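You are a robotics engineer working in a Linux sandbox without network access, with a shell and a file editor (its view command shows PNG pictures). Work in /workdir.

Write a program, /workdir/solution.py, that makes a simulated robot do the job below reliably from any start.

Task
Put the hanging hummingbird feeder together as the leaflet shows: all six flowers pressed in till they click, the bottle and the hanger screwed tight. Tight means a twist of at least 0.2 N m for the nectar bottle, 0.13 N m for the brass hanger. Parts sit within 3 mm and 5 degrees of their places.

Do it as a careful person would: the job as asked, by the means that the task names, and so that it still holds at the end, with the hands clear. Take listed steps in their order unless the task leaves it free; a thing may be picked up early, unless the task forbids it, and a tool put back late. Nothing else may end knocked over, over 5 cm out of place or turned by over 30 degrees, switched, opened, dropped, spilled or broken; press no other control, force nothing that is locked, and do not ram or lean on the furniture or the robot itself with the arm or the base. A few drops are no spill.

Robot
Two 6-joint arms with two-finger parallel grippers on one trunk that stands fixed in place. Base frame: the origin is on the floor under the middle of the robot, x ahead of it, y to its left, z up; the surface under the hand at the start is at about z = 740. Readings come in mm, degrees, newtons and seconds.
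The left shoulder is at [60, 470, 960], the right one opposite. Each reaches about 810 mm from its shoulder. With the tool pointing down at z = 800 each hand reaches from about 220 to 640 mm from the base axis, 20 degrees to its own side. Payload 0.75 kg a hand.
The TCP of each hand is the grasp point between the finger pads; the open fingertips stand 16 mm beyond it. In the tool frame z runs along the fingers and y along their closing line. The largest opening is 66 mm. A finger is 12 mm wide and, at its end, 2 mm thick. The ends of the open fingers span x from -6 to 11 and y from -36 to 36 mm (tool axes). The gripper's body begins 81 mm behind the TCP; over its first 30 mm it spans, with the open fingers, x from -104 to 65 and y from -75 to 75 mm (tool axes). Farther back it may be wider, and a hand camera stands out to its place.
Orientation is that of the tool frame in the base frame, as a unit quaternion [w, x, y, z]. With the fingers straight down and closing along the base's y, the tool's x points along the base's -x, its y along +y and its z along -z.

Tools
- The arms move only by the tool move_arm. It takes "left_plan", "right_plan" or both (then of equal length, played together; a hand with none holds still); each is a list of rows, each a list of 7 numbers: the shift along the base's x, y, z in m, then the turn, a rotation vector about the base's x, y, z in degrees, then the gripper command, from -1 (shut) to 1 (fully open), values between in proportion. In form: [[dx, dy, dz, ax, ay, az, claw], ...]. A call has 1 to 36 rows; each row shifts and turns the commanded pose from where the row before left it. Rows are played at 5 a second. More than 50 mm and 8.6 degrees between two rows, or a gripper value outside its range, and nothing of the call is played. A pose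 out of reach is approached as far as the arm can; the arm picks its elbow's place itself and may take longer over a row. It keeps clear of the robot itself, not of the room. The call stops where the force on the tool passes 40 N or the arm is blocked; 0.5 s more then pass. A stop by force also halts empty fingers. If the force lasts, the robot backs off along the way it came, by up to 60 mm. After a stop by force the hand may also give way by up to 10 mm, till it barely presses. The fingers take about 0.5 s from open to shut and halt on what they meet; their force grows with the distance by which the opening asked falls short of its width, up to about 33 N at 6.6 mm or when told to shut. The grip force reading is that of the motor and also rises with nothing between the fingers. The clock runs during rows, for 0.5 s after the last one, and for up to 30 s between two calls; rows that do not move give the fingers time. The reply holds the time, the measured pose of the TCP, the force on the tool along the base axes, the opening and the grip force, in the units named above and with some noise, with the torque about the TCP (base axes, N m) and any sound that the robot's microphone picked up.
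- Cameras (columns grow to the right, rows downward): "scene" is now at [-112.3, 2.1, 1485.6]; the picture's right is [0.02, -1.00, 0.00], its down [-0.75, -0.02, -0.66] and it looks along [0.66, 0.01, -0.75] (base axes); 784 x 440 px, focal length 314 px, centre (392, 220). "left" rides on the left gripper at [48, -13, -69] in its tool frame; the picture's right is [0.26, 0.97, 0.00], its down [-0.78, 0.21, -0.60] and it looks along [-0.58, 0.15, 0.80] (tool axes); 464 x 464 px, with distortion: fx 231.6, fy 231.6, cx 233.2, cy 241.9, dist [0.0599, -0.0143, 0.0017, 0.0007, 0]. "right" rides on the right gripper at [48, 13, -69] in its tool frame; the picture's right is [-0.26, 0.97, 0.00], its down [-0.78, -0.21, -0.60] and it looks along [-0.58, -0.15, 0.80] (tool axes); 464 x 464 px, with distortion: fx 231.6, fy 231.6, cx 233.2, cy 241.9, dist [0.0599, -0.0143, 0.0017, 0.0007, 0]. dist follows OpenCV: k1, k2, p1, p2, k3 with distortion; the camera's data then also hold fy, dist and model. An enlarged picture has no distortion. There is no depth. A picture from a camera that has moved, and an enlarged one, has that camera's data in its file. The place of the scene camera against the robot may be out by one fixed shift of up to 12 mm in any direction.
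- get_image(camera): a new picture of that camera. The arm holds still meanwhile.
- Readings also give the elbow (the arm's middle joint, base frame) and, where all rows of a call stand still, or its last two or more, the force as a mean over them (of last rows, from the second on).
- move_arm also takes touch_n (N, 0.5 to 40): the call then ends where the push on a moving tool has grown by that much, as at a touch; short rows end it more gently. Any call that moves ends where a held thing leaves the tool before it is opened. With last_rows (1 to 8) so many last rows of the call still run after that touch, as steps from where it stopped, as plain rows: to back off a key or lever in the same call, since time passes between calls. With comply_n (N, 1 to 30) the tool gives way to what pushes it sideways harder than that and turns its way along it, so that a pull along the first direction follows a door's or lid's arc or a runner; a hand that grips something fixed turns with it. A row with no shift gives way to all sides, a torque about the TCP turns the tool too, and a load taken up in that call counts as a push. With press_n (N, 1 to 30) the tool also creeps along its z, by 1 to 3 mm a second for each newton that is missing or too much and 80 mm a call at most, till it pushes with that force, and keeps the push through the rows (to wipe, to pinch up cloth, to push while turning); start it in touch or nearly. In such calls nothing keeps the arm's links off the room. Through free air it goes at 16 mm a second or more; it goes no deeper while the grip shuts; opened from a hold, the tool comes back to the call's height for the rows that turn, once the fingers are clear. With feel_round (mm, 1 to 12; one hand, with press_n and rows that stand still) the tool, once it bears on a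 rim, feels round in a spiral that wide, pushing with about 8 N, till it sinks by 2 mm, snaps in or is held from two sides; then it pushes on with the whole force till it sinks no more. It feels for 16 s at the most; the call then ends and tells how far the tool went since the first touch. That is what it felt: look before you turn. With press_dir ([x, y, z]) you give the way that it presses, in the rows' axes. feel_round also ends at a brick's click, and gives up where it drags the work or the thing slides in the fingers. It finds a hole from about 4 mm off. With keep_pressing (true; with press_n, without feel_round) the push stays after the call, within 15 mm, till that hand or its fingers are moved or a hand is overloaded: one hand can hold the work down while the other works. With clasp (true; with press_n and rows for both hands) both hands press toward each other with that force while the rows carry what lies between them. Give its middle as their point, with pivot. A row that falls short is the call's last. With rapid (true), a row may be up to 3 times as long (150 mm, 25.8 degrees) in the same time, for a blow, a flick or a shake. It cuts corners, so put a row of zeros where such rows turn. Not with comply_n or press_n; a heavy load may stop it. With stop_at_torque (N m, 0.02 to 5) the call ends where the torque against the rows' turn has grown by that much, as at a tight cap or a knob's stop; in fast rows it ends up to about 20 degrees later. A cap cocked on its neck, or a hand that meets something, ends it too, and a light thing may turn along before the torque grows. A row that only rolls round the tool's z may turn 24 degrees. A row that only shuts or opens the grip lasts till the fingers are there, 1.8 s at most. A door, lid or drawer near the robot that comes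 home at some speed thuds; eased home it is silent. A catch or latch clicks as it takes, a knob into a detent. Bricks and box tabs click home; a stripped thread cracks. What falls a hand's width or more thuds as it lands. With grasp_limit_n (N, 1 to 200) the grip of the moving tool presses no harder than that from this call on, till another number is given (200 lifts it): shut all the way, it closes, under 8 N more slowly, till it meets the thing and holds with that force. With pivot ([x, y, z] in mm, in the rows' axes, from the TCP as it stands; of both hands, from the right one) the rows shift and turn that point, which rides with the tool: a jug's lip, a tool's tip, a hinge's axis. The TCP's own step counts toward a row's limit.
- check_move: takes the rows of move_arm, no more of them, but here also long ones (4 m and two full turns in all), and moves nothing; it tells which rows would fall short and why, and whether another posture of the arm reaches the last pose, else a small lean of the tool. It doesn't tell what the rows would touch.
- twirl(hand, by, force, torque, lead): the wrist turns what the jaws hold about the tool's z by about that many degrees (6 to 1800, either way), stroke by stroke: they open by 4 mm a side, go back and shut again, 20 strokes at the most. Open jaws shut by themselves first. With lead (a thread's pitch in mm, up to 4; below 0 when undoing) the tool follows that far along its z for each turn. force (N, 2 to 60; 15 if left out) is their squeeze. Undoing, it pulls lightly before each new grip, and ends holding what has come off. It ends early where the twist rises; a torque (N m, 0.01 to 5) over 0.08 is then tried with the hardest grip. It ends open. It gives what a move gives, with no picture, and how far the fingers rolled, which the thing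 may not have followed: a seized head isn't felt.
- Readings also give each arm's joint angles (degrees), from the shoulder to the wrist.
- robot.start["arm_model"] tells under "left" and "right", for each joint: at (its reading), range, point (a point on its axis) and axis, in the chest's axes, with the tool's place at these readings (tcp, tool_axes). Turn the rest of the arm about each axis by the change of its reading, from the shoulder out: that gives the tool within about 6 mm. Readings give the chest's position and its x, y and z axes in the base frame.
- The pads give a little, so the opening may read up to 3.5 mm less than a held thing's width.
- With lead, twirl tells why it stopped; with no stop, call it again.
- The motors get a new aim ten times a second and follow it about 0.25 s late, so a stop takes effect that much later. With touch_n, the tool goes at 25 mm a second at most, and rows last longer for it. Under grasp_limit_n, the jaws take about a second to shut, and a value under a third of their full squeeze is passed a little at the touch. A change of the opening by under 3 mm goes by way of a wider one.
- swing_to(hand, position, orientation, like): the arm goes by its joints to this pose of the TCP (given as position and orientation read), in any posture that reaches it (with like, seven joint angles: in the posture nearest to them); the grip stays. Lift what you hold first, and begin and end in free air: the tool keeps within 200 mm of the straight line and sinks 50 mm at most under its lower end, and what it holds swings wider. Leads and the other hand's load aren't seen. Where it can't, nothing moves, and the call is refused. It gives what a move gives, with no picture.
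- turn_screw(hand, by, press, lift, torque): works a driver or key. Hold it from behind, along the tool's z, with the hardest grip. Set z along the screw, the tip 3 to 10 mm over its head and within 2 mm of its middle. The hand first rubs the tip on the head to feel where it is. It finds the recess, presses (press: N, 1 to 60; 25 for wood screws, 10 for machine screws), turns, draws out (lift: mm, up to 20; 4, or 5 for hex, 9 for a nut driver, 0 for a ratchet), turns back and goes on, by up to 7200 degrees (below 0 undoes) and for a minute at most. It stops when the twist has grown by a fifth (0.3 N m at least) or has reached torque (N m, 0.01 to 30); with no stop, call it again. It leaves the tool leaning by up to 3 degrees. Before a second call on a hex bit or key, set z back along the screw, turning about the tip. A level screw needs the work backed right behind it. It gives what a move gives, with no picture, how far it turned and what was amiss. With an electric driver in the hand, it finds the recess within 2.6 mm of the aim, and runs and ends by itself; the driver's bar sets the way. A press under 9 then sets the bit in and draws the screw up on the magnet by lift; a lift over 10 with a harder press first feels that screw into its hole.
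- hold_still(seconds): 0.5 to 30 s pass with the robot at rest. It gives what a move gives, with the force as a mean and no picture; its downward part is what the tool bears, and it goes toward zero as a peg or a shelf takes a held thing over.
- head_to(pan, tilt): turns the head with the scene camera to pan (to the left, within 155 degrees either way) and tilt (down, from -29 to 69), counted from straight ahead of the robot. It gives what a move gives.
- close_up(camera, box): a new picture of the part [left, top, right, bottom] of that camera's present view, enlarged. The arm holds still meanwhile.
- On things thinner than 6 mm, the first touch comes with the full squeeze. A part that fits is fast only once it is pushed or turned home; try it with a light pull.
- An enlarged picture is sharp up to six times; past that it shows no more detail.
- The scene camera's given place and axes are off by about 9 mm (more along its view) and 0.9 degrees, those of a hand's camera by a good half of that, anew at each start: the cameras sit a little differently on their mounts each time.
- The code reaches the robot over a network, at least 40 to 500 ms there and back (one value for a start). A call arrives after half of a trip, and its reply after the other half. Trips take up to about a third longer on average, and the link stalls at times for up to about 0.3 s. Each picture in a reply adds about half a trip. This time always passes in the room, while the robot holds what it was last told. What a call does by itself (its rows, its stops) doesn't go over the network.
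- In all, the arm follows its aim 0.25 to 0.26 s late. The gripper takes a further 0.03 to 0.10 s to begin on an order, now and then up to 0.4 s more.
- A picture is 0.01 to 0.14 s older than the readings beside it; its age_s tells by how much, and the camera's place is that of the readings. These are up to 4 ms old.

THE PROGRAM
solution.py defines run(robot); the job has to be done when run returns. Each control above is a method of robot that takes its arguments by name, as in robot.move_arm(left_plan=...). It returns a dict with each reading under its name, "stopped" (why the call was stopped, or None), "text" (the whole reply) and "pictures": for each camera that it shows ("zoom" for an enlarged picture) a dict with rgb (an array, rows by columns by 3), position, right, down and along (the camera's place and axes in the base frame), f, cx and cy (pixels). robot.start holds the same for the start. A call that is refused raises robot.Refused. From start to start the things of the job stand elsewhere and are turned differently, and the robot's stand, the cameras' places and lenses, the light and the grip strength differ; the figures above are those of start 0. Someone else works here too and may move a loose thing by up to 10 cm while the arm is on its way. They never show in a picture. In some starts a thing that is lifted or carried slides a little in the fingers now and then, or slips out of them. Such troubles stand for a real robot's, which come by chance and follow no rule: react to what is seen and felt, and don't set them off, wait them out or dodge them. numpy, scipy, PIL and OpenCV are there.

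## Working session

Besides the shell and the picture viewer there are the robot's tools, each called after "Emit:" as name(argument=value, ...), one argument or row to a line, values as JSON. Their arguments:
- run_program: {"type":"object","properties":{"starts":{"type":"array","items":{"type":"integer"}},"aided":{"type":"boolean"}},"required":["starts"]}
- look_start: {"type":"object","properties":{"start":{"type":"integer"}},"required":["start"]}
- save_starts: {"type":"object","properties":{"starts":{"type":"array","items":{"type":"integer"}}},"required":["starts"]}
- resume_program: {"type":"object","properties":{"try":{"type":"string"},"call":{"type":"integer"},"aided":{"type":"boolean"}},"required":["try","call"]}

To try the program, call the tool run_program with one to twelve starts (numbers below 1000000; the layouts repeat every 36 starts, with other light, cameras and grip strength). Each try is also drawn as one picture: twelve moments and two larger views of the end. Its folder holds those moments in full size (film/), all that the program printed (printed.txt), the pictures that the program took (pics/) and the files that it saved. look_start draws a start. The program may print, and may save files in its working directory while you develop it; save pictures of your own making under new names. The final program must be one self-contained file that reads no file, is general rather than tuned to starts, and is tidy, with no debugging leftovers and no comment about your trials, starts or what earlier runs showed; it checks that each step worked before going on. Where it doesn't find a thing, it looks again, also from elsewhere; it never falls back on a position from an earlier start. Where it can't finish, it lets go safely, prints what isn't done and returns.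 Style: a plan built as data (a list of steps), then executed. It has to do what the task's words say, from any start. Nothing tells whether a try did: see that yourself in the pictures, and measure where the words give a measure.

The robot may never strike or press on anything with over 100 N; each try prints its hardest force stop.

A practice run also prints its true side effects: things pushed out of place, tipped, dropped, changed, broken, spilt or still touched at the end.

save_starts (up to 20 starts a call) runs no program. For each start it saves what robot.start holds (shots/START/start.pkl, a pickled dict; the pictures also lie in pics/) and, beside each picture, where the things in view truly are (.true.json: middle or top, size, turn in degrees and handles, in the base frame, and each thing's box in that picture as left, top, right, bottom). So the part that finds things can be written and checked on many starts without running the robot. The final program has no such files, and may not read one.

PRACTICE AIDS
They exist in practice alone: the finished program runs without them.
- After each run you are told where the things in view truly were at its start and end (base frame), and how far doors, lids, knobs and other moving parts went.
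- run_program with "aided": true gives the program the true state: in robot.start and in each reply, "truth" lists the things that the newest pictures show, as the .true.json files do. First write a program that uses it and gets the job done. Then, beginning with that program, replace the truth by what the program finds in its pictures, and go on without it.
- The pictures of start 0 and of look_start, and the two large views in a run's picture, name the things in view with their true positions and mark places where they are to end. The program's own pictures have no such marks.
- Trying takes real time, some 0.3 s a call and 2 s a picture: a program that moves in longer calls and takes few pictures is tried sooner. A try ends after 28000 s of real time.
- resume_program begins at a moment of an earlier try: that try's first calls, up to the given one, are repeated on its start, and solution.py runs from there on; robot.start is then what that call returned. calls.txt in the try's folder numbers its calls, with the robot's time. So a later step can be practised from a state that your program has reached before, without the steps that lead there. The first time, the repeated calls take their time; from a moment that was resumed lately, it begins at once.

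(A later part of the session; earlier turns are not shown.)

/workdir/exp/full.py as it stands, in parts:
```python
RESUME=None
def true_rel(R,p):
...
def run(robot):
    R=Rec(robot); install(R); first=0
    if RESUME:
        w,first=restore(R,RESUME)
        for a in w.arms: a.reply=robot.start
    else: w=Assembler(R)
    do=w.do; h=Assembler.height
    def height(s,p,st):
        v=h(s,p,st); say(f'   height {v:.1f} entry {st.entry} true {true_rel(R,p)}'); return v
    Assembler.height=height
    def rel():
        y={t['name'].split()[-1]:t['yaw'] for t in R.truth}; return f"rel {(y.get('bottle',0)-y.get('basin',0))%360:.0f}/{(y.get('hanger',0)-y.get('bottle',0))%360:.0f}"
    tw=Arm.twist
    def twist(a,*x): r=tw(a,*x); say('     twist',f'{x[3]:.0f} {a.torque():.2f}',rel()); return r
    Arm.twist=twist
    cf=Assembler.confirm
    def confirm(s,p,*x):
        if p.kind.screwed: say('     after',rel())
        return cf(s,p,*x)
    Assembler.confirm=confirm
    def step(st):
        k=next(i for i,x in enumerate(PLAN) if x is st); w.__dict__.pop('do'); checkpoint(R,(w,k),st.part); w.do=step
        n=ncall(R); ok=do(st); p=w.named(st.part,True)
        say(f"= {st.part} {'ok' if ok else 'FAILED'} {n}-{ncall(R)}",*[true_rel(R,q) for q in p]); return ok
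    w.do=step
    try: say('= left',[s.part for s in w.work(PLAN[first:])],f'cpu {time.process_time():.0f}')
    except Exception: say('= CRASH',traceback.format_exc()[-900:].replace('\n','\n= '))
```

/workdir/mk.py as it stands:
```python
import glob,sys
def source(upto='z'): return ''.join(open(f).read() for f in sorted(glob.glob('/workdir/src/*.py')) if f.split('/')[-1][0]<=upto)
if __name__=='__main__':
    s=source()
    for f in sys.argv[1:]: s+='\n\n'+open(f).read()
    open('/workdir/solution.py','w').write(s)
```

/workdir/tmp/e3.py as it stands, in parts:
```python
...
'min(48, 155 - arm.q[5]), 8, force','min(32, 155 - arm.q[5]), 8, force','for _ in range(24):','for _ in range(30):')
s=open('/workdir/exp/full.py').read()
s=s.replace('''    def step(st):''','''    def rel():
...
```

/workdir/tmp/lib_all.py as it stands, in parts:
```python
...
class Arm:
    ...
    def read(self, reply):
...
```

```bash
cd /workdir; ls runs | tail -30; ls runs/030*16 | grep -v look | head -40; cat tr.sh tv.sh; cat src/f_arm.py
```

```text
026_start0
026_start12
026_start15
026_start3
026_start7
026_start8
027_start0
028_start0
028_start11
028_start2
028_start3
028_start4
028_start6
028_start8
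028_start9
029_start0
029_start2
029_start3
029_start6
030_start13
030_start14
030_start16
030_start17
030_start18
030_start19
030_start3
031_start17
032_start17
033_start17
034_start17
calls.txt
film
film.png
pics
printed.txt
snap694.gz
snap722.gz
solution.py
state0.pkl
state121.pkl
state149.pkl
state178.pkl
state231.pkl
state298.pkl
state353.pkl
state45.pkl
state496.pkl
state541.pkl
state72.pkl
state96.pkl
trace.txt
#!/bin/bash
# tr.sh NNN: troubles only
for d in /workdir/runs/$1_start*; do echo "$(basename $d): $(grep '^= \(TROUBLE\|CRASH\|left\)' $d/trace.txt | sed 's/= TROUBLE //; s/the //g; s/ in [a-z_]*:/:/; s/; commanded.*//; s/is not where it was/gone/; s/ arm was stopped.*hand)//' | cut -c1-70 | tr '\n' ';')"; done
#!/bin/bash
# tv.sh RUN a b [all]: trace between calls a and b
awk -v a=$2 -v b=$3 '{ if (match($0,/[#@][0-9]+/)) n=substr($0,RSTART+1,RLENGTH-1)+0; if (n>=a && n<=b) print }' /workdir/runs/${1/_/_start}/trace.txt | { if [ -z "$4" ]; then grep -v 'move_ [lr] rows [0-9]*  tcp.*open [0-9.]* $'; else cat; fi; } | sed -e "s/'press_n'/p/; s/'feel_round'/feel/; s/move_ //; s/stopped: //; s/ cpu [0-9]*//; s/\.0,/,/g; s/\.0\]/]/g; s/^ *//; s/  */ /g" | cut -c1-${W:-170}


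# ---------------------------------------------------------------------- arms

class Arm:
    """One arm: its readings, its true pose by the belief, and moves that allow for its friction."""

    FLEX = variance(0.9, 0.25)
    PLAY = np.array([0.13, 1.1, 0.4, 0.2, 0.25, 0.2])
    LEAST_MOVE = np.array([0.0, 0.5, 0.9, 0.7, 0.0, 0.7])

    def __init__(self, robot, hand, belief):
        self.robot, self.hand, self.belief = robot, hand, belief
        self.kinematics = Kinematics(robot.start["arm_model"][hand], np.array(robot.start["chest position"]))
        belief.fade((hand, "joints"), 0.0, variance((1.5, 2.0, 2.0), (2.0, 2.0, 3.0)))
        belief.fade((hand, "flex"), 0.0, self.FLEX)
        belief.fade((hand, "mount"), 0.0, variance(3.5, 0.4))
        self.lead, self.claw, self.q, self.clicks = np.zeros(6), WIDE_OPEN, None, 0
        self.read(robot.start)
        self.mount = inv(self.kinematics.tool(self.q)) @ View(robot.start["pictures"][hand], hand).reported

    def read(self, reply):
        w, *xyz = reply[self.hand + "_orientation"]
        q = self.kinematics.joints(pose(reply[self.hand + "_position"], Rotation.from_quat([*xyz, w]).as_matrix()))
        if self.q is not None:
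            keep = np.exp(-norm(q - self.q) / 60)
            self.belief.fade((self.hand, "flex"), keep, (1 - keep ** 2) * self.FLEX)
        self.q, self.reply, sounds = q, reply, str(reply.get("heard"))
        self.clicks += sounds.count("snap") + sounds.count("click") - sounds.count("pop")
        self.opening, self.force = reply[self.hand + "_opening"], np.array(reply[self.hand + "_force"])

    def tool(self, q=None):
        """Where the tool truly is at these readings."""
        q = self.q if q is None else q
        return nudged(self.kinematics.tool(q + self.belief[self.hand, "joints"]), self.belief[self.hand, "flex"])

    def frame(self):
        return self.tool()

    def blocks(self):
        return [(self.hand, "joints"), (self.hand, "flex")]

    def joints(self, tool):
        """The readings at which the tool truly has this pose."""
        flex = nudged(np.eye(4), self.belief[self.hand, "flex"])
        return self.kinematics.joints(tool @ inv(flex)) - self.belief[self.hand, "joints"]

    def slack(self, tool):
        offsets = self.belief[self.hand, "joints"]
        q = self.kinematics.joints(tool)
        return min(self.kinematics.slack(q), self.kinematics.slack(q - offsets))

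    def camera(self):
        """The hand camera in the tool frame."""
        return nudged(self.mount, self.belief[self.hand, "mount"])

    def line(self, start, end, step=20.0):
        """Joint readings along a straight line of the tool."""
        gap = difference(start, end)
        count = int(max(norm(gap[:3]) / step, norm(gap[3:]) / 5)) + 1
        path = [self.joints(blend(start, end, (k + 1) / count)) for k in range(count)]
        return list(self.kinematics.limited(path))

    def arc(self, start, end, step=35.0):
        """Joint readings along an eased straight line of the joints."""
        gap = difference(self.tool(start), self.tool(end))
        count = int(1.5 * max(norm(gap[:3]) / step, abs(end - start).max() / 9, norm(gap[3:]) / 7.5)) + 1
        return [start + (end - start) * (0.5 - 0.5 * np.cos(np.pi * (k + 1) / count)) for k in range(count)]

    def send(self, rows, **options):
        plan = [[*(row[:3] / 1000), *row[3:], 2 * self.claw / WIDE_OPEN - 1] for row in rows]
        self.read(self.robot.move_arm(**{self.hand + "_plan": np.array(plan).tolist()}, **options))
        return self.reply["stopped"]

    def follow(self, path, settle=0, **options):
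        """Go through these joint readings; the command leads each joint by its play. Tells of a stop."""
        aims, last, lead = [self.q + self.lead], self.q, self.lead
        for q in path:
            moving = abs(q - last) > 0.02
            lead = np.where(moving, np.sign(q - last) * self.PLAY, lead)
            last = np.where(moving, q, last)
            aims.append(q + lead)
        rows = []
        for a, b in itertools.pairwise(self.kinematics.tool(aim) for aim in aims):
            row = np.r_[b[:3, 3] - a[:3, 3], turn_vector(b[:3, :3] @ a[:3, :3].T)]
            count = int(max(norm(row[:3]) / 49, norm(row[3:]) / 8.5)) + 1
            rows += [row / count] * count
        rows += [np.zeros(6)] * settle
        for first in range(0, len(rows), 36):
            if self.send(rows[first:first + 36], **options):
                self.lead = np.zeros(6)
                return self.reply["stopped"]
        self.lead = lead
        return None

    def step_to(self, goal, point):
        """Readings that bring a point of the tool to its goal without tiny moves of joints that stick."""
        def miss(q):
            tool = self.tool(q)
            return np.r_[(apply(tool, point) - apply(goal, point)) * (1, 1, 0.5),
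                         0.2 * turn_vector(tool[:3, :3] @ goal[:3, :3].T)]

        q, free = self.kinematics.limited(self.joints(goal)), np.ones(6, bool)
        slopes = np.stack([miss(q + 0.01 * e) - miss(q) for e in np.eye(6)], 1) / 0.01
        for joint in (5, 3, 2, 1):
            if abs(q - self.q)[joint] < self.LEAST_MOVE[joint]:
                q[joint], free[joint] = self.q[joint], False
                q[free] -= np.linalg.lstsq(slopes[:, free], miss(q), rcond=None)[0]
        return q

    def reach(self, goal, point=FINGERTIP, tolerance=0.8, step=15.0, tries=4):
        """Go straight to a true pose and correct what the readings show to be missing."""
        for _ in range(tries):
            q = self.step_to(goal, point)
            if self.follow(self.line(self.tool(), self.tool(q), step), settle=2):
                break
            miss = apply(goal, point) - apply(self.tool(), point)
            if norm(miss[:2]) < tolerance and abs(miss[2]) < 4.5:
                break
        return self.reply["stopped"]

    def pushing(self, force):
        """The options that make a call push straight down."""
        lower = self.kinematics.tool(self.joints(shifted(self.tool(), -10 * UP)))
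        return {"press_n": force, "press_dir": unit(lower[:3, 3] - self.kinematics.tool(self.q)[:3, 3]).tolist()}

    def press(self, force, rows, **options):
        """Creep straight down till the tool pushes with this force."""
        self.lead = np.zeros(6)
        return self.send(np.zeros((rows, 6)), **self.pushing(force), **options)

    def twist(self, centre, angle, step, force):
        """Turn clockwise about an upright axis while pushing down."""
        start, count = shifted(self.tool(), -centre), int(np.ceil(angle / step))
        path = [self.joints(pose(centre, about_z(-angle * (k + 1) / count)) @ start) for k in range(count)]
        return self.follow(path, **self.pushing(force))

    def torque(self):
        """The twist that the wrist bears against a clockwise turn."""
        return -self.kinematics.tool(self.q)[:3, 2] @ self.reply[self.hand + "_ft_torque"]

    def grip(self, opening, **options):
        self.claw = float(np.clip(opening, 0, WIDE_OPEN))
        self.send(np.zeros((2, 6)), **options)
```

```bash
cd /workdir; cat src/i_skills.py
```

```text
# -------------------------------------------------------------------- skills

class Worker:
    """Looking, picking and putting down, each with its check."""

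    STANDOFF = 75.0

    def __init__(self, robot):
        self.robot, self.world = robot, World(robot)
        self.planner, self.arms = Planner(self.world), list(self.world.arms.values())
        self.grasp = None

    def named(self, name, fitted):
        return [part for part in self.world.parts if part.name == name and part.fitted == fitted]

    def held(self, arm):
        return next((part for part in self.world.parts if part.carrier is arm), None)

    # moving

    def check(self, arm, stopped):
        if stopped:
            raise Trouble(f"the {arm.hand} arm was stopped: {stopped}")
        if (part := self.held(arm)) and not self.grips(arm, part):
            raise Trouble(f"the {part.name} has slipped out of the fingers")

    def grips(self, arm, part):
        return -6 < arm.opening - part.kind.width < 4

    def travel(self, arm, goal):
        self.check(arm, arm.follow(self.planner.route(arm, goal), settle=1))

    def slide(self, arm, offset, step=12.0):
        self.check(arm, arm.follow(arm.line(arm.tool(), shifted(arm.tool(), offset), step), settle=1))

    def approach(self, arm, goal, point=FINGERTIP, **options):
        self.check(arm, arm.reach(goal, point, **options))

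    def park(self, arm):
        goal = pose((270, np.sign(arm.kinematics.shoulder[1]) * 540, 1090), pointing_down(0))
        if norm(arm.tool()[:3, 3] - goal[:3, 3]) > 60:
            self.travel(arm, goal)

    def make_way(self, arm):
        for other in self.arms:
            if other is not arm:
                self.park(other)

    # looking

    def look(self, arm, *needed):
        """Correct the belief by the hand's camera. One of the needed parts must show in it, unless all are hidden."""
        view, held = self.world.hand_view(arm), self.held(arm)
        if arm.opening > 30 and not held:
            self.world.find_fingers(arm, view)
        seen = self.world.observe(view)
        if held and not seen[held]:
            seen[held] = self.world.seek(view, held, (2, 5))
        missed = [part for part in needed if seen[part] is False]
        if missed and not any(map(seen.get, needed)) and not any(self.world.seek(view, part, (2, 5)) for part in missed):
            raise Trouble(f"the {missed[0].name} is not where it was", missed[0])
        return seen

    def survey(self):
        """Look over the whole table with both arms out of the way; false if the feeder is not to be seen."""
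        for arm in self.arms:
            self.park(arm)
        self.robot.head_to(pan=0, tilt=52)
        view, first = self.world.scene_view(), not self.world.parts
        self.world.find_boards(view)
        found = self.world.review(view)
        self.world.detect(view)
        if first:
            for arm in self.arms:
                self.calibrate(arm)
            self.world.find_boards(view)
        self.world.find_room(view)
        return found

    def calibrate(self, arm):
        """Look at the large parts from a few postures, which shows how far the readings are off."""
        shoulder = arm.kinematics.shoulder * (1, 1, 0)
        offsets = [part.middle() * (1, 1, 0) - shoulder for part in self.world.parts if part.shape.extent > 50]
        offsets = sorted(offsets, key=norm)[:2]
        self.make_way(arm)
        for offset, roll, height in zip(offsets[::-1] * 2, (45, 0, -45), (1060, 1020, 1000)):
            spot = shoulder + unit(offset) * np.clip(norm(offset) - 30, 280, 500) + UP * height
            self.travel(arm, pose(spot, pointing_down(heading(offset) + roll)))
            self.look(arm)

    def search(self, name):
        """The loose parts of a kind; if none is known, look again, and then from elsewhere."""
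        if not self.named(name, False):
            self.survey()
        for arm, bearing, roll in itertools.product(self.arms, (-50, -20, 15), (0, 100)):
            if self.named(name, False):
                break
            bearing *= np.sign(arm.kinematics.shoulder[1])
            self.make_way(arm)
            spot = arm.kinematics.shoulder + about_z(bearing) @ (500, 0, 50)
            self.travel(arm, pose(spot, pointing_down(bearing + roll * np.sign(bearing))))
            view = self.world.hand_view(arm)
            self.world.observe(view)
            self.world.detect(view)
        if not self.named(name, False):
            raise Trouble(f"no loose {name} is to be seen")
        return self.named(name, False)

    def examine(self, part):
        """Look at a flower from the side till it is plain how it lies, which a view from above leaves open."""
        in_hole, sights = any(hole.aside(part.frame()[:3, 3]) < 0 for hole in self.world.holes), []
        while part.name == "flower" and not part.carrier and not in_hole and len(sights) < 3:
            arm, tool = self.planner.viewpoint(part, sights)
            if arm is None:
                break
            self.make_way(arm)
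            arm.claw = WIDE_OPEN
            self.travel(arm, tool)
            view = self.world.hand_view(arm)
            self.world.observe(view)
            as_believed = self.world.reconsider(self.world.enlarged(view, part), part)
            if as_believed is None:
                raise Trouble(f"the {part.name} is not where it was", part)
            sights.append(unit(part.middle() - self.world.eye(view)[:3, 3]))
            if as_believed and abs(sights[-1] @ part.frame()[:3, 2]) < 0.65:
                break
        return part

    # picking and putting down

    def pick(self, part, grasp, standoff=STANDOFF):
        arm, self.grasp = grasp.arm, grasp

        def tool(back):
            return part.frame() @ grasp.frame @ pose(-UP * back)

        self.make_way(arm)
        arm.claw = WIDE_OPEN
        if standoff:
            self.travel(arm, tool(standoff))
            part.loosen(variance((1.5, 1.5, 0.2), (0.2, 0.2, 2)))
            self.look(arm, part)
        self.approach(arm, tool(part.kind.bite + 22), tolerance=2.5)
        self.look(arm, part)
        arm.grip(grasp.opening)
        self.approach(arm, tool(part.kind.bite + 8), tolerance=1.5)
        self.approach(arm, shifted(tool(0), UP * grasp.sunk), tolerance=1.3)
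        if grasp.sunk:
            for opening in (part.kind.width + 6, part.kind.width + 2):
                arm.grip(opening)
                arm.press(2, 4)
        arm.grip(0)
        if not self.grips(arm, part):
            raise Trouble(f"the fingers missed the {part.name}", part)
        local = inv(arm.tool()) @ part.frame()
        pinch = apply(local, about_z(grasp.spin) @ (0, grasp.side * part.kind.grip[0], part.kind.grip[1]))
        doubt = swivel(variance((1.5, 0.7, 1.5), (2.5, 4, 6)), apply(local, part.shape.middle) - pinch)
        part.put(arm.tool() @ shifted(local, (0, -pinch[1], 0)), doubt, arm)

    def lift(self, part):
        self.slide(part.carrier, 40 * UP)
        self.look(part.carrier)

    def bring(self, part, target, height, **options):
        """Hold a part at a height over its target pose."""
        goal = shifted(target, UP * height) @ inv(part.local())
        self.approach(part.carrier, goal, part.local()[:3, 3], **options)

    def release(self, part, carrier=None):
        """Let go and draw the fingers back."""
        arm = part.carrier
        part.put(part.frame(), variance(1.5, (2, 2, 4)), carrier)
        arm.grip(part.kind.width + 10)
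        self.slide(arm, -arm.tool()[:3, 2] * (part.kind.bite + 30), 10)

    def set_down(self, part, frame):
        arm = part.carrier
        self.travel(arm, shifted(frame, UP * 30) @ inv(part.local()))
        part.loosen(variance(1.0, 2.0))
        self.look(arm)
        frame = self.world.lowered(part.shape, frame)
        self.bring(part, frame, 8, tolerance=4)
        self.slide(arm, -UP * (part.frame()[2, 3] - frame[2, 3] + 2), 3)
        self.release(part)
        rest = self.world.lowered(part.shape, squared(part.frame(), frame if tilt_of(frame) > 30 else np.eye(4)))
        part.put(rest, self.world.rest_doubt(part.shape, rest, 4.0))
        self.look(arm, part)

    def carry_out(self, move):
        self.pick(move.part, move.grasp)
        self.lift(move.part)
        if move.stop is not None:
            self.set_down(move.part, move.stop)

    def fetch(self, name, goal):
        """Take a part so that it can go to its goal; set it down on the way, or move another, if need be."""
        for part in self.named(name, False):
            if part.carrier in self.arms:
                return part
        for _ in range(6):
            parts = sorted(self.search(name), key=lambda part: norm(part.middle() - goal.frame[:3, 3]))
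            moves = itertools.chain((self.planner.move_toward(self.examine(part), goal) for part in parts),
                                    (self.planner.unblock(part, goal) for part in parts))
            move = next((move for move in moves if move.part), None)
            if move is None:
                break
            self.carry_out(move)
            if move.stop is None:
                return move.part
        raise Trouble(f"the {name} is out of reach", *self.named(name, False))

    def let_go(self):
        """Set down what is held, open both hands and take them clear."""
        for arm in self.arms:
            part = self.held(arm)
            if part and part.threaded:
                part.put(part.frame(), variance(3.0, 3.0), self.named("basin", True)[0])
            elif part:
                self.put_away(part)
            if arm.tool()[2, 3] < 1000:
                arm.grip(max(arm.claw, arm.opening + 12))
                arm.follow(arm.line(arm.tool(), arm.tool() @ pose(-45 * UP), 10), settle=1)
            arm.grip(WIDE_OPEN)

    def put_away(self, part):
        """Find a held part a place on the table, as gently as can still be done."""
        arm = part.carrier
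        with contextlib.suppress(Trouble):
            self.check(arm, None)
            self.slide(arm, 25 * UP)
            self.look(arm)
            move = self.planner.relay(part, [self.grasp._replace(frame=inv(part.local()))])
            if move.part:
                self.set_down(part, move.stop)
        if part.carrier is arm:
            self.world.parts.remove(part)
            if arm.opening > 2:
                arm.press(2, 36)
```

```bash
cd /workdir; grep -n 'CHECKPOINT\|heard\|^= ' runs/030_start16/trace.txt | cut -c1-220; cat runs/030_start16/printed.txt | head -20; ls runs/034_start17; cat runs/034_start17/calls.txt | head
```

```text
1:CHECKPOINT 0 basin
53:= basin ok 0-45 r0z764t0
54:CHECKPOINT 45 ring
100:= ring ok 45-72 r0z756t0
101:CHECKPOINT 72 cover
144:= cover ok 72-96 r1z781t0
145:CHECKPOINT 96 flower
177:    #117 move_ l rows 16 {'press_n': 10, 'feel_round': 3} tcp [449.6,240.3,793.7] F [-1.0,0.0,0.0] T 0.01 open 21.0 the left went: [-0.1, 0.4, -7.4] heard: snap stopped in row 15: it sank and bears again, or is held 
185:= flower ok 96-121 r43z776t0
186:CHECKPOINT 121 flower
220:    #145 move_ l rows 16 {'press_n': 10, 'feel_round': 3} tcp [428.6,205.1,795.1] F [0.0,0.0,4.0] T 0.01 open 21.0 the left went: [-0.8, -0.1, -0.8] heard: snap stopped in row 11: it sank and bears again, or is held 
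228:= flower ok 121-149 r43z776t0 r43z776t0
229:CHECKPOINT 149 flower
264:    #174 move_ l rows 16 {'press_n': 10, 'feel_round': 3} tcp [452.1,169.5,796.5] F [-2.0,1.0,5.0] T 0.03 open 21.0 the left went: [0.2, 0.5, -0.8] heard: snap stopped in row 11: it sank and bears again, or is held f
272:= flower ok 149-178 r44z776t0 r44z776t0 r43z776t0
273:CHECKPOINT 178 flower
341:    #227 move_ l rows 16 {'press_n': 10, 'feel_round': 3} tcp [493.0,174.0,792.7] F [0.0,1.0,3.0] T 0.01 open 21.0 the left went: [-1.6, 5.1, -8.5] heard: snap stopped in row 16: it sank and bears again, or is held f
349:= flower ok 178-231 r44z776t0 r44z776t0 r44z776t0 r44z776t0
350:CHECKPOINT 231 flower
438:    #294 move_ l rows 16 {'press_n': 10, 'feel_round': 3} tcp [511.3,207.3,791.8] F [-1.0,-0.0,5.0] T 0.03 open 21.0 the left went: [-0.2, 0.4, -0.5] heard: snap stopped in row 10: it sank and bears again, or is held
441:    #296 move_ l rows 2  tcp [511.4,207.0,792.1] F [2.0,-1.0,-0.0] T -0.02 open 31.9 heard: pop
446:= flower ok 231-298 r43z776t0 r44z776t0 r44z776t0 r43z776t0 r45z776t0
447:CHECKPOINT 298 flower
516:    #349 move_ l rows 16 {'press_n': 10, 'feel_round': 3} tcp [489.3,240.5,795.8] F [-1.0,1.0,0.0] T -0.00 open 21.0 the left went: [-4.1, 2.7, -8.9] heard: snap stopped in row 16: it sank and bears again, or is held
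524:= flower ok 298-353 r44z776t0 r44z776t0 r45z776t0 r43z776t0 r44z776t0 r44z776t0
525:CHECKPOINT 353 bottle
763:= bottle ok 353-496 r0z858t0
764:CHECKPOINT 496 moat
837:= moat ok 496-541 r1z913t0
838:CHECKPOINT 541 hanger
1100:= TROUBLE @694 in regrip: the hanger is not where it was
1140:= hanger ok 541-722 r0z947t0
1147:= left [] cpu 266
hanger onto bottle: the hanger is not where it was
calls.txt
film
film.png
pics
printed.txt
solution.py
1 4.1 s move_arm
2 9.6 s move_arm
3 11.0 s head_to
4 11.3 s get_image
5 11.8 s close_up
6 12.2 s close_up
7 12.6 s close_up
8 13.0 s close_up
9 13.5 s close_up
10 13.9 s close_up
```

```bash
cd /workdir; python3 - <<'E'
s=open('exp/full.py').read()
s=s.replace("RESUME=None","RESUME='/workdir/runs/030_start16/state298.pkl'").replace("for a in w.arms: a.reply=robot.start","for a in w.arms: a.reply=robot.start; a.clicks=4 if a is w.planner.fitter else 0").replace("PLAN[first:]","PLAN[first:10]")
open('exp/res.py','w').write(s)
E
python3 mk.py exp/trace.py exp/res.py
```

```text
(no output)
```

Emit:
resume_program(
  try="030_start16",
  call=298,
  aided=true,
)

```text
start 16: the program ran to its end; ended at 911 s after 111 calls; force stops 0; side effects: none; picture: runs/035_start16/film.png
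truly, at the start (base frame, mm): feeder basin middle [540.0, 202.0, 764.0], turned 71.0 degrees; perch ring middle [503.0, 444.0, 763.0], turned -83.0 degrees; feeder cover middle [404.0, -55.0, 758.0], turned -90.0 degrees; ant moat middle [392.0, -307.0, 753.0], turned -10.0 degrees; feeder flower middle [487.0, -218.0, 758.0], turned 96.0 degrees; feeder flower middle [287.0, -245.0, 749.0], turned -93.0 degrees; feeder flower middle [612.0, -210.0, 749.0], turned -146.0 degrees; feeder flower middle [316.0, -5.0, 749.0], turned 98.0 degrees; feeder flower middle [385.0, 68.0, 749.0], turned 155.0 degrees; feeder flower middle [319.0, 93.0, 749.0], turned 151.0 degrees; nectar bottle middle [623.0, -40.0, 821.0], turned -142.0 degrees; brass hanger middle [494.0, -62.0, 770.0], turned 85.0 degrees; right feeder parts board middle [460.0, -105.0, 752.0], turned -90.0 degrees; red sock middle [695.0, -303.0, 748.0], its own corners (two of the hem, then the upper outer ends) [[553.0, -271.0, 752.0], [689.0, -369.0, 748.0], [846.0, -291.0, 751.0], [818.0, -243.0, 756.0]], the middle of its top edge [666.0, -299.0, 746.0], 100% lying open; red sock middle [694.0, -299.0, 742.0], its own corners (two of the hem, then the upper outer ends) [[552.0, -267.0, 744.0], [689.0, -366.0, 742.0], [847.0, -288.0, 743.0], [817.0, -236.0, 745.0]], the middle of its top edge [666.0, -295.0, 741.0], 100% lying open
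truly, at the end (base frame, mm): feeder basin middle [473.0, 205.0, 764.0], turned 116.0 degrees; perch ring middle [474.0, 204.0, 756.0], turned -120.0 degrees; feeder cover middle [473.0, 205.0, 781.0], turned -64.0 degrees; ant moat middle [392.0, -307.0, 753.0], turned -10.0 degrees; feeder flower middle [492.0, 166.0, 776.0], turned -60.0 degrees; feeder flower middle [497.0, 242.0, 776.0], turned -121.0 degrees; feeder flower middle [517.0, 202.0, 776.0], turned 133.0 degrees; feeder flower middle [448.0, 169.0, 776.0], turned 147.0 degrees; feeder flower middle [454.0, 245.0, 776.0], turned 151.0 degrees; feeder flower middle [429.0, 209.0, 776.0], turned -166.0 degrees; nectar bottle middle [623.0, -40.0, 821.0], turned -142.0 degrees; brass hanger middle [494.0, -62.0, 770.0], turned 85.0 degrees; left feeder parts board middle [503.0, 444.0, 749.0], turned -83.0 degrees
```

```bash
cd /workdir; W=200 ./tv.sh 035_16 335 420 | head -150
```

```text
look#335 l FLO*
flo [-0.7,0.6,0.5] tilt 1.9/1
clicks @335
hover flower @335
look#337 l RIN COV MOA HAN FLO FLO FLO* FLO
rin [-1.7,0.9,0.4] tilt 0.0/0 | cov [-2.1,0.9,0.2] tilt 0.2/0 | flo [-1.8,0.4,-1.1] tilt 5.6/3 | flo [-2.1,0.6,-0.3] tilt 0.2/0
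look#340 l RIN MOA HAN FLO FLO FLO* FLO
rin [-1.7,0.7,0.3] tilt 0.0/0 | flo [-1.2,0.2,-0.5] tilt 0.2/0 | flo [-2,-0.1,-1.5] tilt 1.5/2 | flo [-2.1,0.3,-0.3] tilt 0.2/0
look#345 l RIN COV HAN FLO FLO FLO* FLO
rin [-1.7,0.7,0.3] tilt 0.0/0 | cov [-2,0.6,0.2] tilt 0.2/0 | flo [-1,0.3,-0] tilt 0.2/0 | flo [-1.2,0.1,-0.4] tilt 0.2/0
#346 l rows 16 {p: 10, feel: 3} tcp [492,239.6,792.6] F [-0,0,2] T 0.01 open 21.0 the left went: [1, -0.3, -0.9] heard: snap stopped in row 12: it sank and bears again, or is held from two sides
clicks @346
#347 l rows 4 {p: 1} tcp [491.7,239.7,792.8] F [-1,0,2] T 0.02 open 21.0 
release flower cover @347
clicks @349
clicks @349
clicks @349
confirm flower left @349
look#350 l RIN HAN FLO FLO FLO FLO FLO
rin [-1.8,0.2,0.3] tilt 0.0/0 | flo [-1.5,-0.2,-0.4] tilt 0.2/0 | flo [-1.5,-0.2,-0.5] tilt 0.6/0 | flo [-1.3,0.3,-0.3] tilt 0.2/0
= flower ok 298-350 r44z776t0 r45z776t0 r45z776t0 r43z776t0 r43z776t0 r44z776t0
CHECKPOINT 350 flower
press_home flower @350
clicks @350
poke flower left @350
clicks @350
look#352 l RIN BOT COV FLO FLO FLO FLO FLO FLO
rin [-2.3,1,0.3] tilt 0.0/0 | cov [-1.8,0.9,0.2] tilt 0.2/0 | flo [-1.4,0.2,-0.2] tilt 0.2/0 | flo [-1.7,1.2,-0] tilt 0.2/0
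clicks @354
#355 l rows 10 {p: 12} tcp [428.3,207.4,800.1] F [-0,-1,10] T 0.00 open 0.0 
clicks @355
#356 l rows 10 {p: 22} tcp [428.5,207.2,799.9] F [-7,4,20] T -0.02 open 0.0 
#357 l rows 4 {p: 1} tcp [425.5,209.5,800.5] F [-0,0,-1] T 0.00 open 0.0 
clicks @359
poke flower left @359
clicks @359
look#361 l RIN BOT COV MOA HAN FLO FLO FLO FLO FLO FLO
rin [-2.6,0.4,0.3] tilt 0.0/0 | cov [-1.6,-0.5,0.2] tilt 0.2/0 | flo [-1.2,-0,-0.2] tilt 0.2/0 | flo [-1.4,-0.1,0] tilt 0.2/0
clicks @364
#365 l rows 10 {p: 12} tcp [447.6,166.4,800.3] F [-0,0,10] T -0.00 open 0.0 
clicks @365
#366 l rows 10 {p: 22} tcp [448.6,166.1,800] F [-3,3,21] T 0.03 open 0.0 
#367 l rows 4 {p: 1} tcp [444.8,168.8,800.4] F [-1,1,0] T -0.01 open 0.0 
clicks @369
poke flower left @369
clicks @369
look#371 l RIN BOT COV FLO FLO FLO FLO FLO
rin [-1.1,-0.3,0.3] tilt 0.0/0 | cov [-1.5,-0.9,0.2] tilt 0.2/0 | flo [-0.1,-0.7,0] tilt 0.2/0 | flo [-0.3,0.1,-0.3] tilt 0.2/0
clicks @373
#374 l rows 10 {p: 12} tcp [495.3,161.8,800.5] F [-7,4,15] T 0.02 open 0.0 
clicks @374
#375 l rows 10 {p: 22} tcp [495.9,161.5,800.4] F [-10,6,22] T 0.04 open 0.0 
#376 l rows 4 {p: 1} tcp [493,163.5,801] F [-3,2,1] T 0.05 open 0.0 
clicks @378
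poke flower left @378
clicks @378
look#380 l rin COV FLO FLO FLO FLO
rin [-2.2,1.6,0.3] tilt 0.0/0 | cov [-1.7,1,0.3] tilt 0.2/0 | flo [-1.7,1.1,-0.6] tilt 0.2/0 | flo [-1.7,1.2,-0.2] tilt 0.2/0
clicks @382
#383 l rows 10 {p: 12} tcp [499.9,242.2,800] F [-6,3,15] T -0.04 open 0.0 
clicks @383
#384 l rows 10 {p: 22} tcp [501,241.5,799.5] F [-9,3,23] T -0.06 open 0.0 
#385 l rows 4 {p: 1} tcp [497,243.6,800.3] F [-1,1,0] T -0.01 open 0.0 
clicks @387
poke flower left @387
clicks @387
look#389 l RIN COV FLO FLO FLO FLO FLO
rin [-2.2,2.1,0.3] tilt 0.0/0 | cov [-2,1.8,0.3] tilt 0.2/0 | flo [-1.5,1,-0.2] tilt 0.2/0 | flo [-2.1,1.3,-0.5] tilt 0.2/0
clicks @391
#392 l rows 10 {p: 12} tcp [457.2,244,799.7] F [-5,3,12] T 0.02 open 0.0 
clicks @392
#393 l rows 10 {p: 22} tcp [457.7,243.9,799.5] F [-10,4,22] T -0.04 open 0.0 
#394 l rows 4 {p: 1} tcp [454.1,245.6,800.3] F [-2,1,-0] T 0.02 open 0.0 
clicks @396
poke flower left @396
clicks @396
look#398 l RIN COV FLO FLO FLO FLO FLO
rin [-1.1,1.7,0.3] tilt 0.0/0 | cov [-1.9,1.6,0.3] tilt 0.2/0 | flo [-1.6,1.1,-0.3] tilt 0.2/0 | flo [-1.1,1.2,-0.5] tilt 0.2/0
clicks @400
#401 l rows 10 {p: 12} tcp [520.8,199.8,799.8] F [-6,4,15] T 0.01 open 0.0 heard: snap
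clicks @401
#402 l rows 4 {p: 1} tcp [518.3,201.3,800.2] F [-1,1,0] T -0.03 open 0.0 
clicks @404
= flower ok 350-404 r44z776t0 r44z776t0 r43z776t0 r44z776t0 r44z776t0 r44z776t0
let_go @404
= left []
```

```bash
cd /workdir; nproc; for d in runs/029_start* runs/030_start*; do echo $d $(stat -c '%y' $d/state0.pkl $d/solution.py $d/trace.txt $d/film.png | cut -c12-19) $(wc -l < $d/calls.txt) $(ls $d/pics | grep -c png); done; python3 mk.py; awk 'length>120' solution.py | wc -l; awk 'length>125' solution.py | wc -l; grep -n 'print\|open(\|pickle\|truth\|start [0-9]' solution.py; head -30 solution.py
```

```text
2
runs/029_start0 08:17:53 08:17:52 08:54:36 00:00:00 690 172
runs/029_start2 08:17:48 08:17:47 09:01:12 00:00:00 740 195
runs/029_start3 08:17:48 08:17:47 08:53:17 00:00:00 615 266
runs/029_start6 08:17:53 08:17:51 09:02:29 00:00:00 815 220
runs/030_start13 09:41:05 09:41:03 10:24:51 00:00:00 745 178
runs/030_start14 09:41:41 09:41:38 10:32:35 00:00:00 834 215
runs/030_start16 09:41:41 09:41:38 10:27:09 00:00:00 727 179
runs/030_start17 09:41:35 09:41:32 10:27:32 00:00:00 722 175
runs/030_start18 09:41:04 09:41:03 10:16:16 00:00:00 602 146
runs/030_start19 09:41:04 09:41:03 10:14:16 00:00:00 587 143
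runs/030_start3 09:40:59 09:40:58 10:24:17 00:00:00 729 188
7
0
2104:            print(f"{step.part} onto {step.onto}:", trouble.args[0])
2120:        print("Not done:", ", ".join(f"{step.part} onto {step.onto}" for step in left))
2122:        print("The feeder is put together.")
"""Assembles the hummingbird feeder in the order of its leaflet.

Lengths are in mm and angles in degrees. A pose is a 4 x 4 matrix; a part's own
frame has its origin in the middle of its underside and z along its axis.
"""
import contextlib
import functools
import itertools
from typing import Callable, NamedTuple

import cv2
import numpy as np
from scipy import ndimage
from scipy.spatial.transform import Rotation

HANDS = ("left", "right")
UP = np.array([0.0, 0.0, 1.0])
norm = np.linalg.norm
inv = np.linalg.inv


# ------------------------------------------------------------------ geometry

def turn(vector):
    return Rotation.from_rotvec(np.asarray(vector, float), degrees=True).as_matrix()


def turn_vector(matrix):
    return Rotation.from_matrix(matrix).as_rotvec(degrees=True)
```

```bash
cd /workdir; python3 mk.py exp/trace.py exp/full.py; grep -n '^RESUME' solution.py
```

```text
2225:RESUME=None
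```

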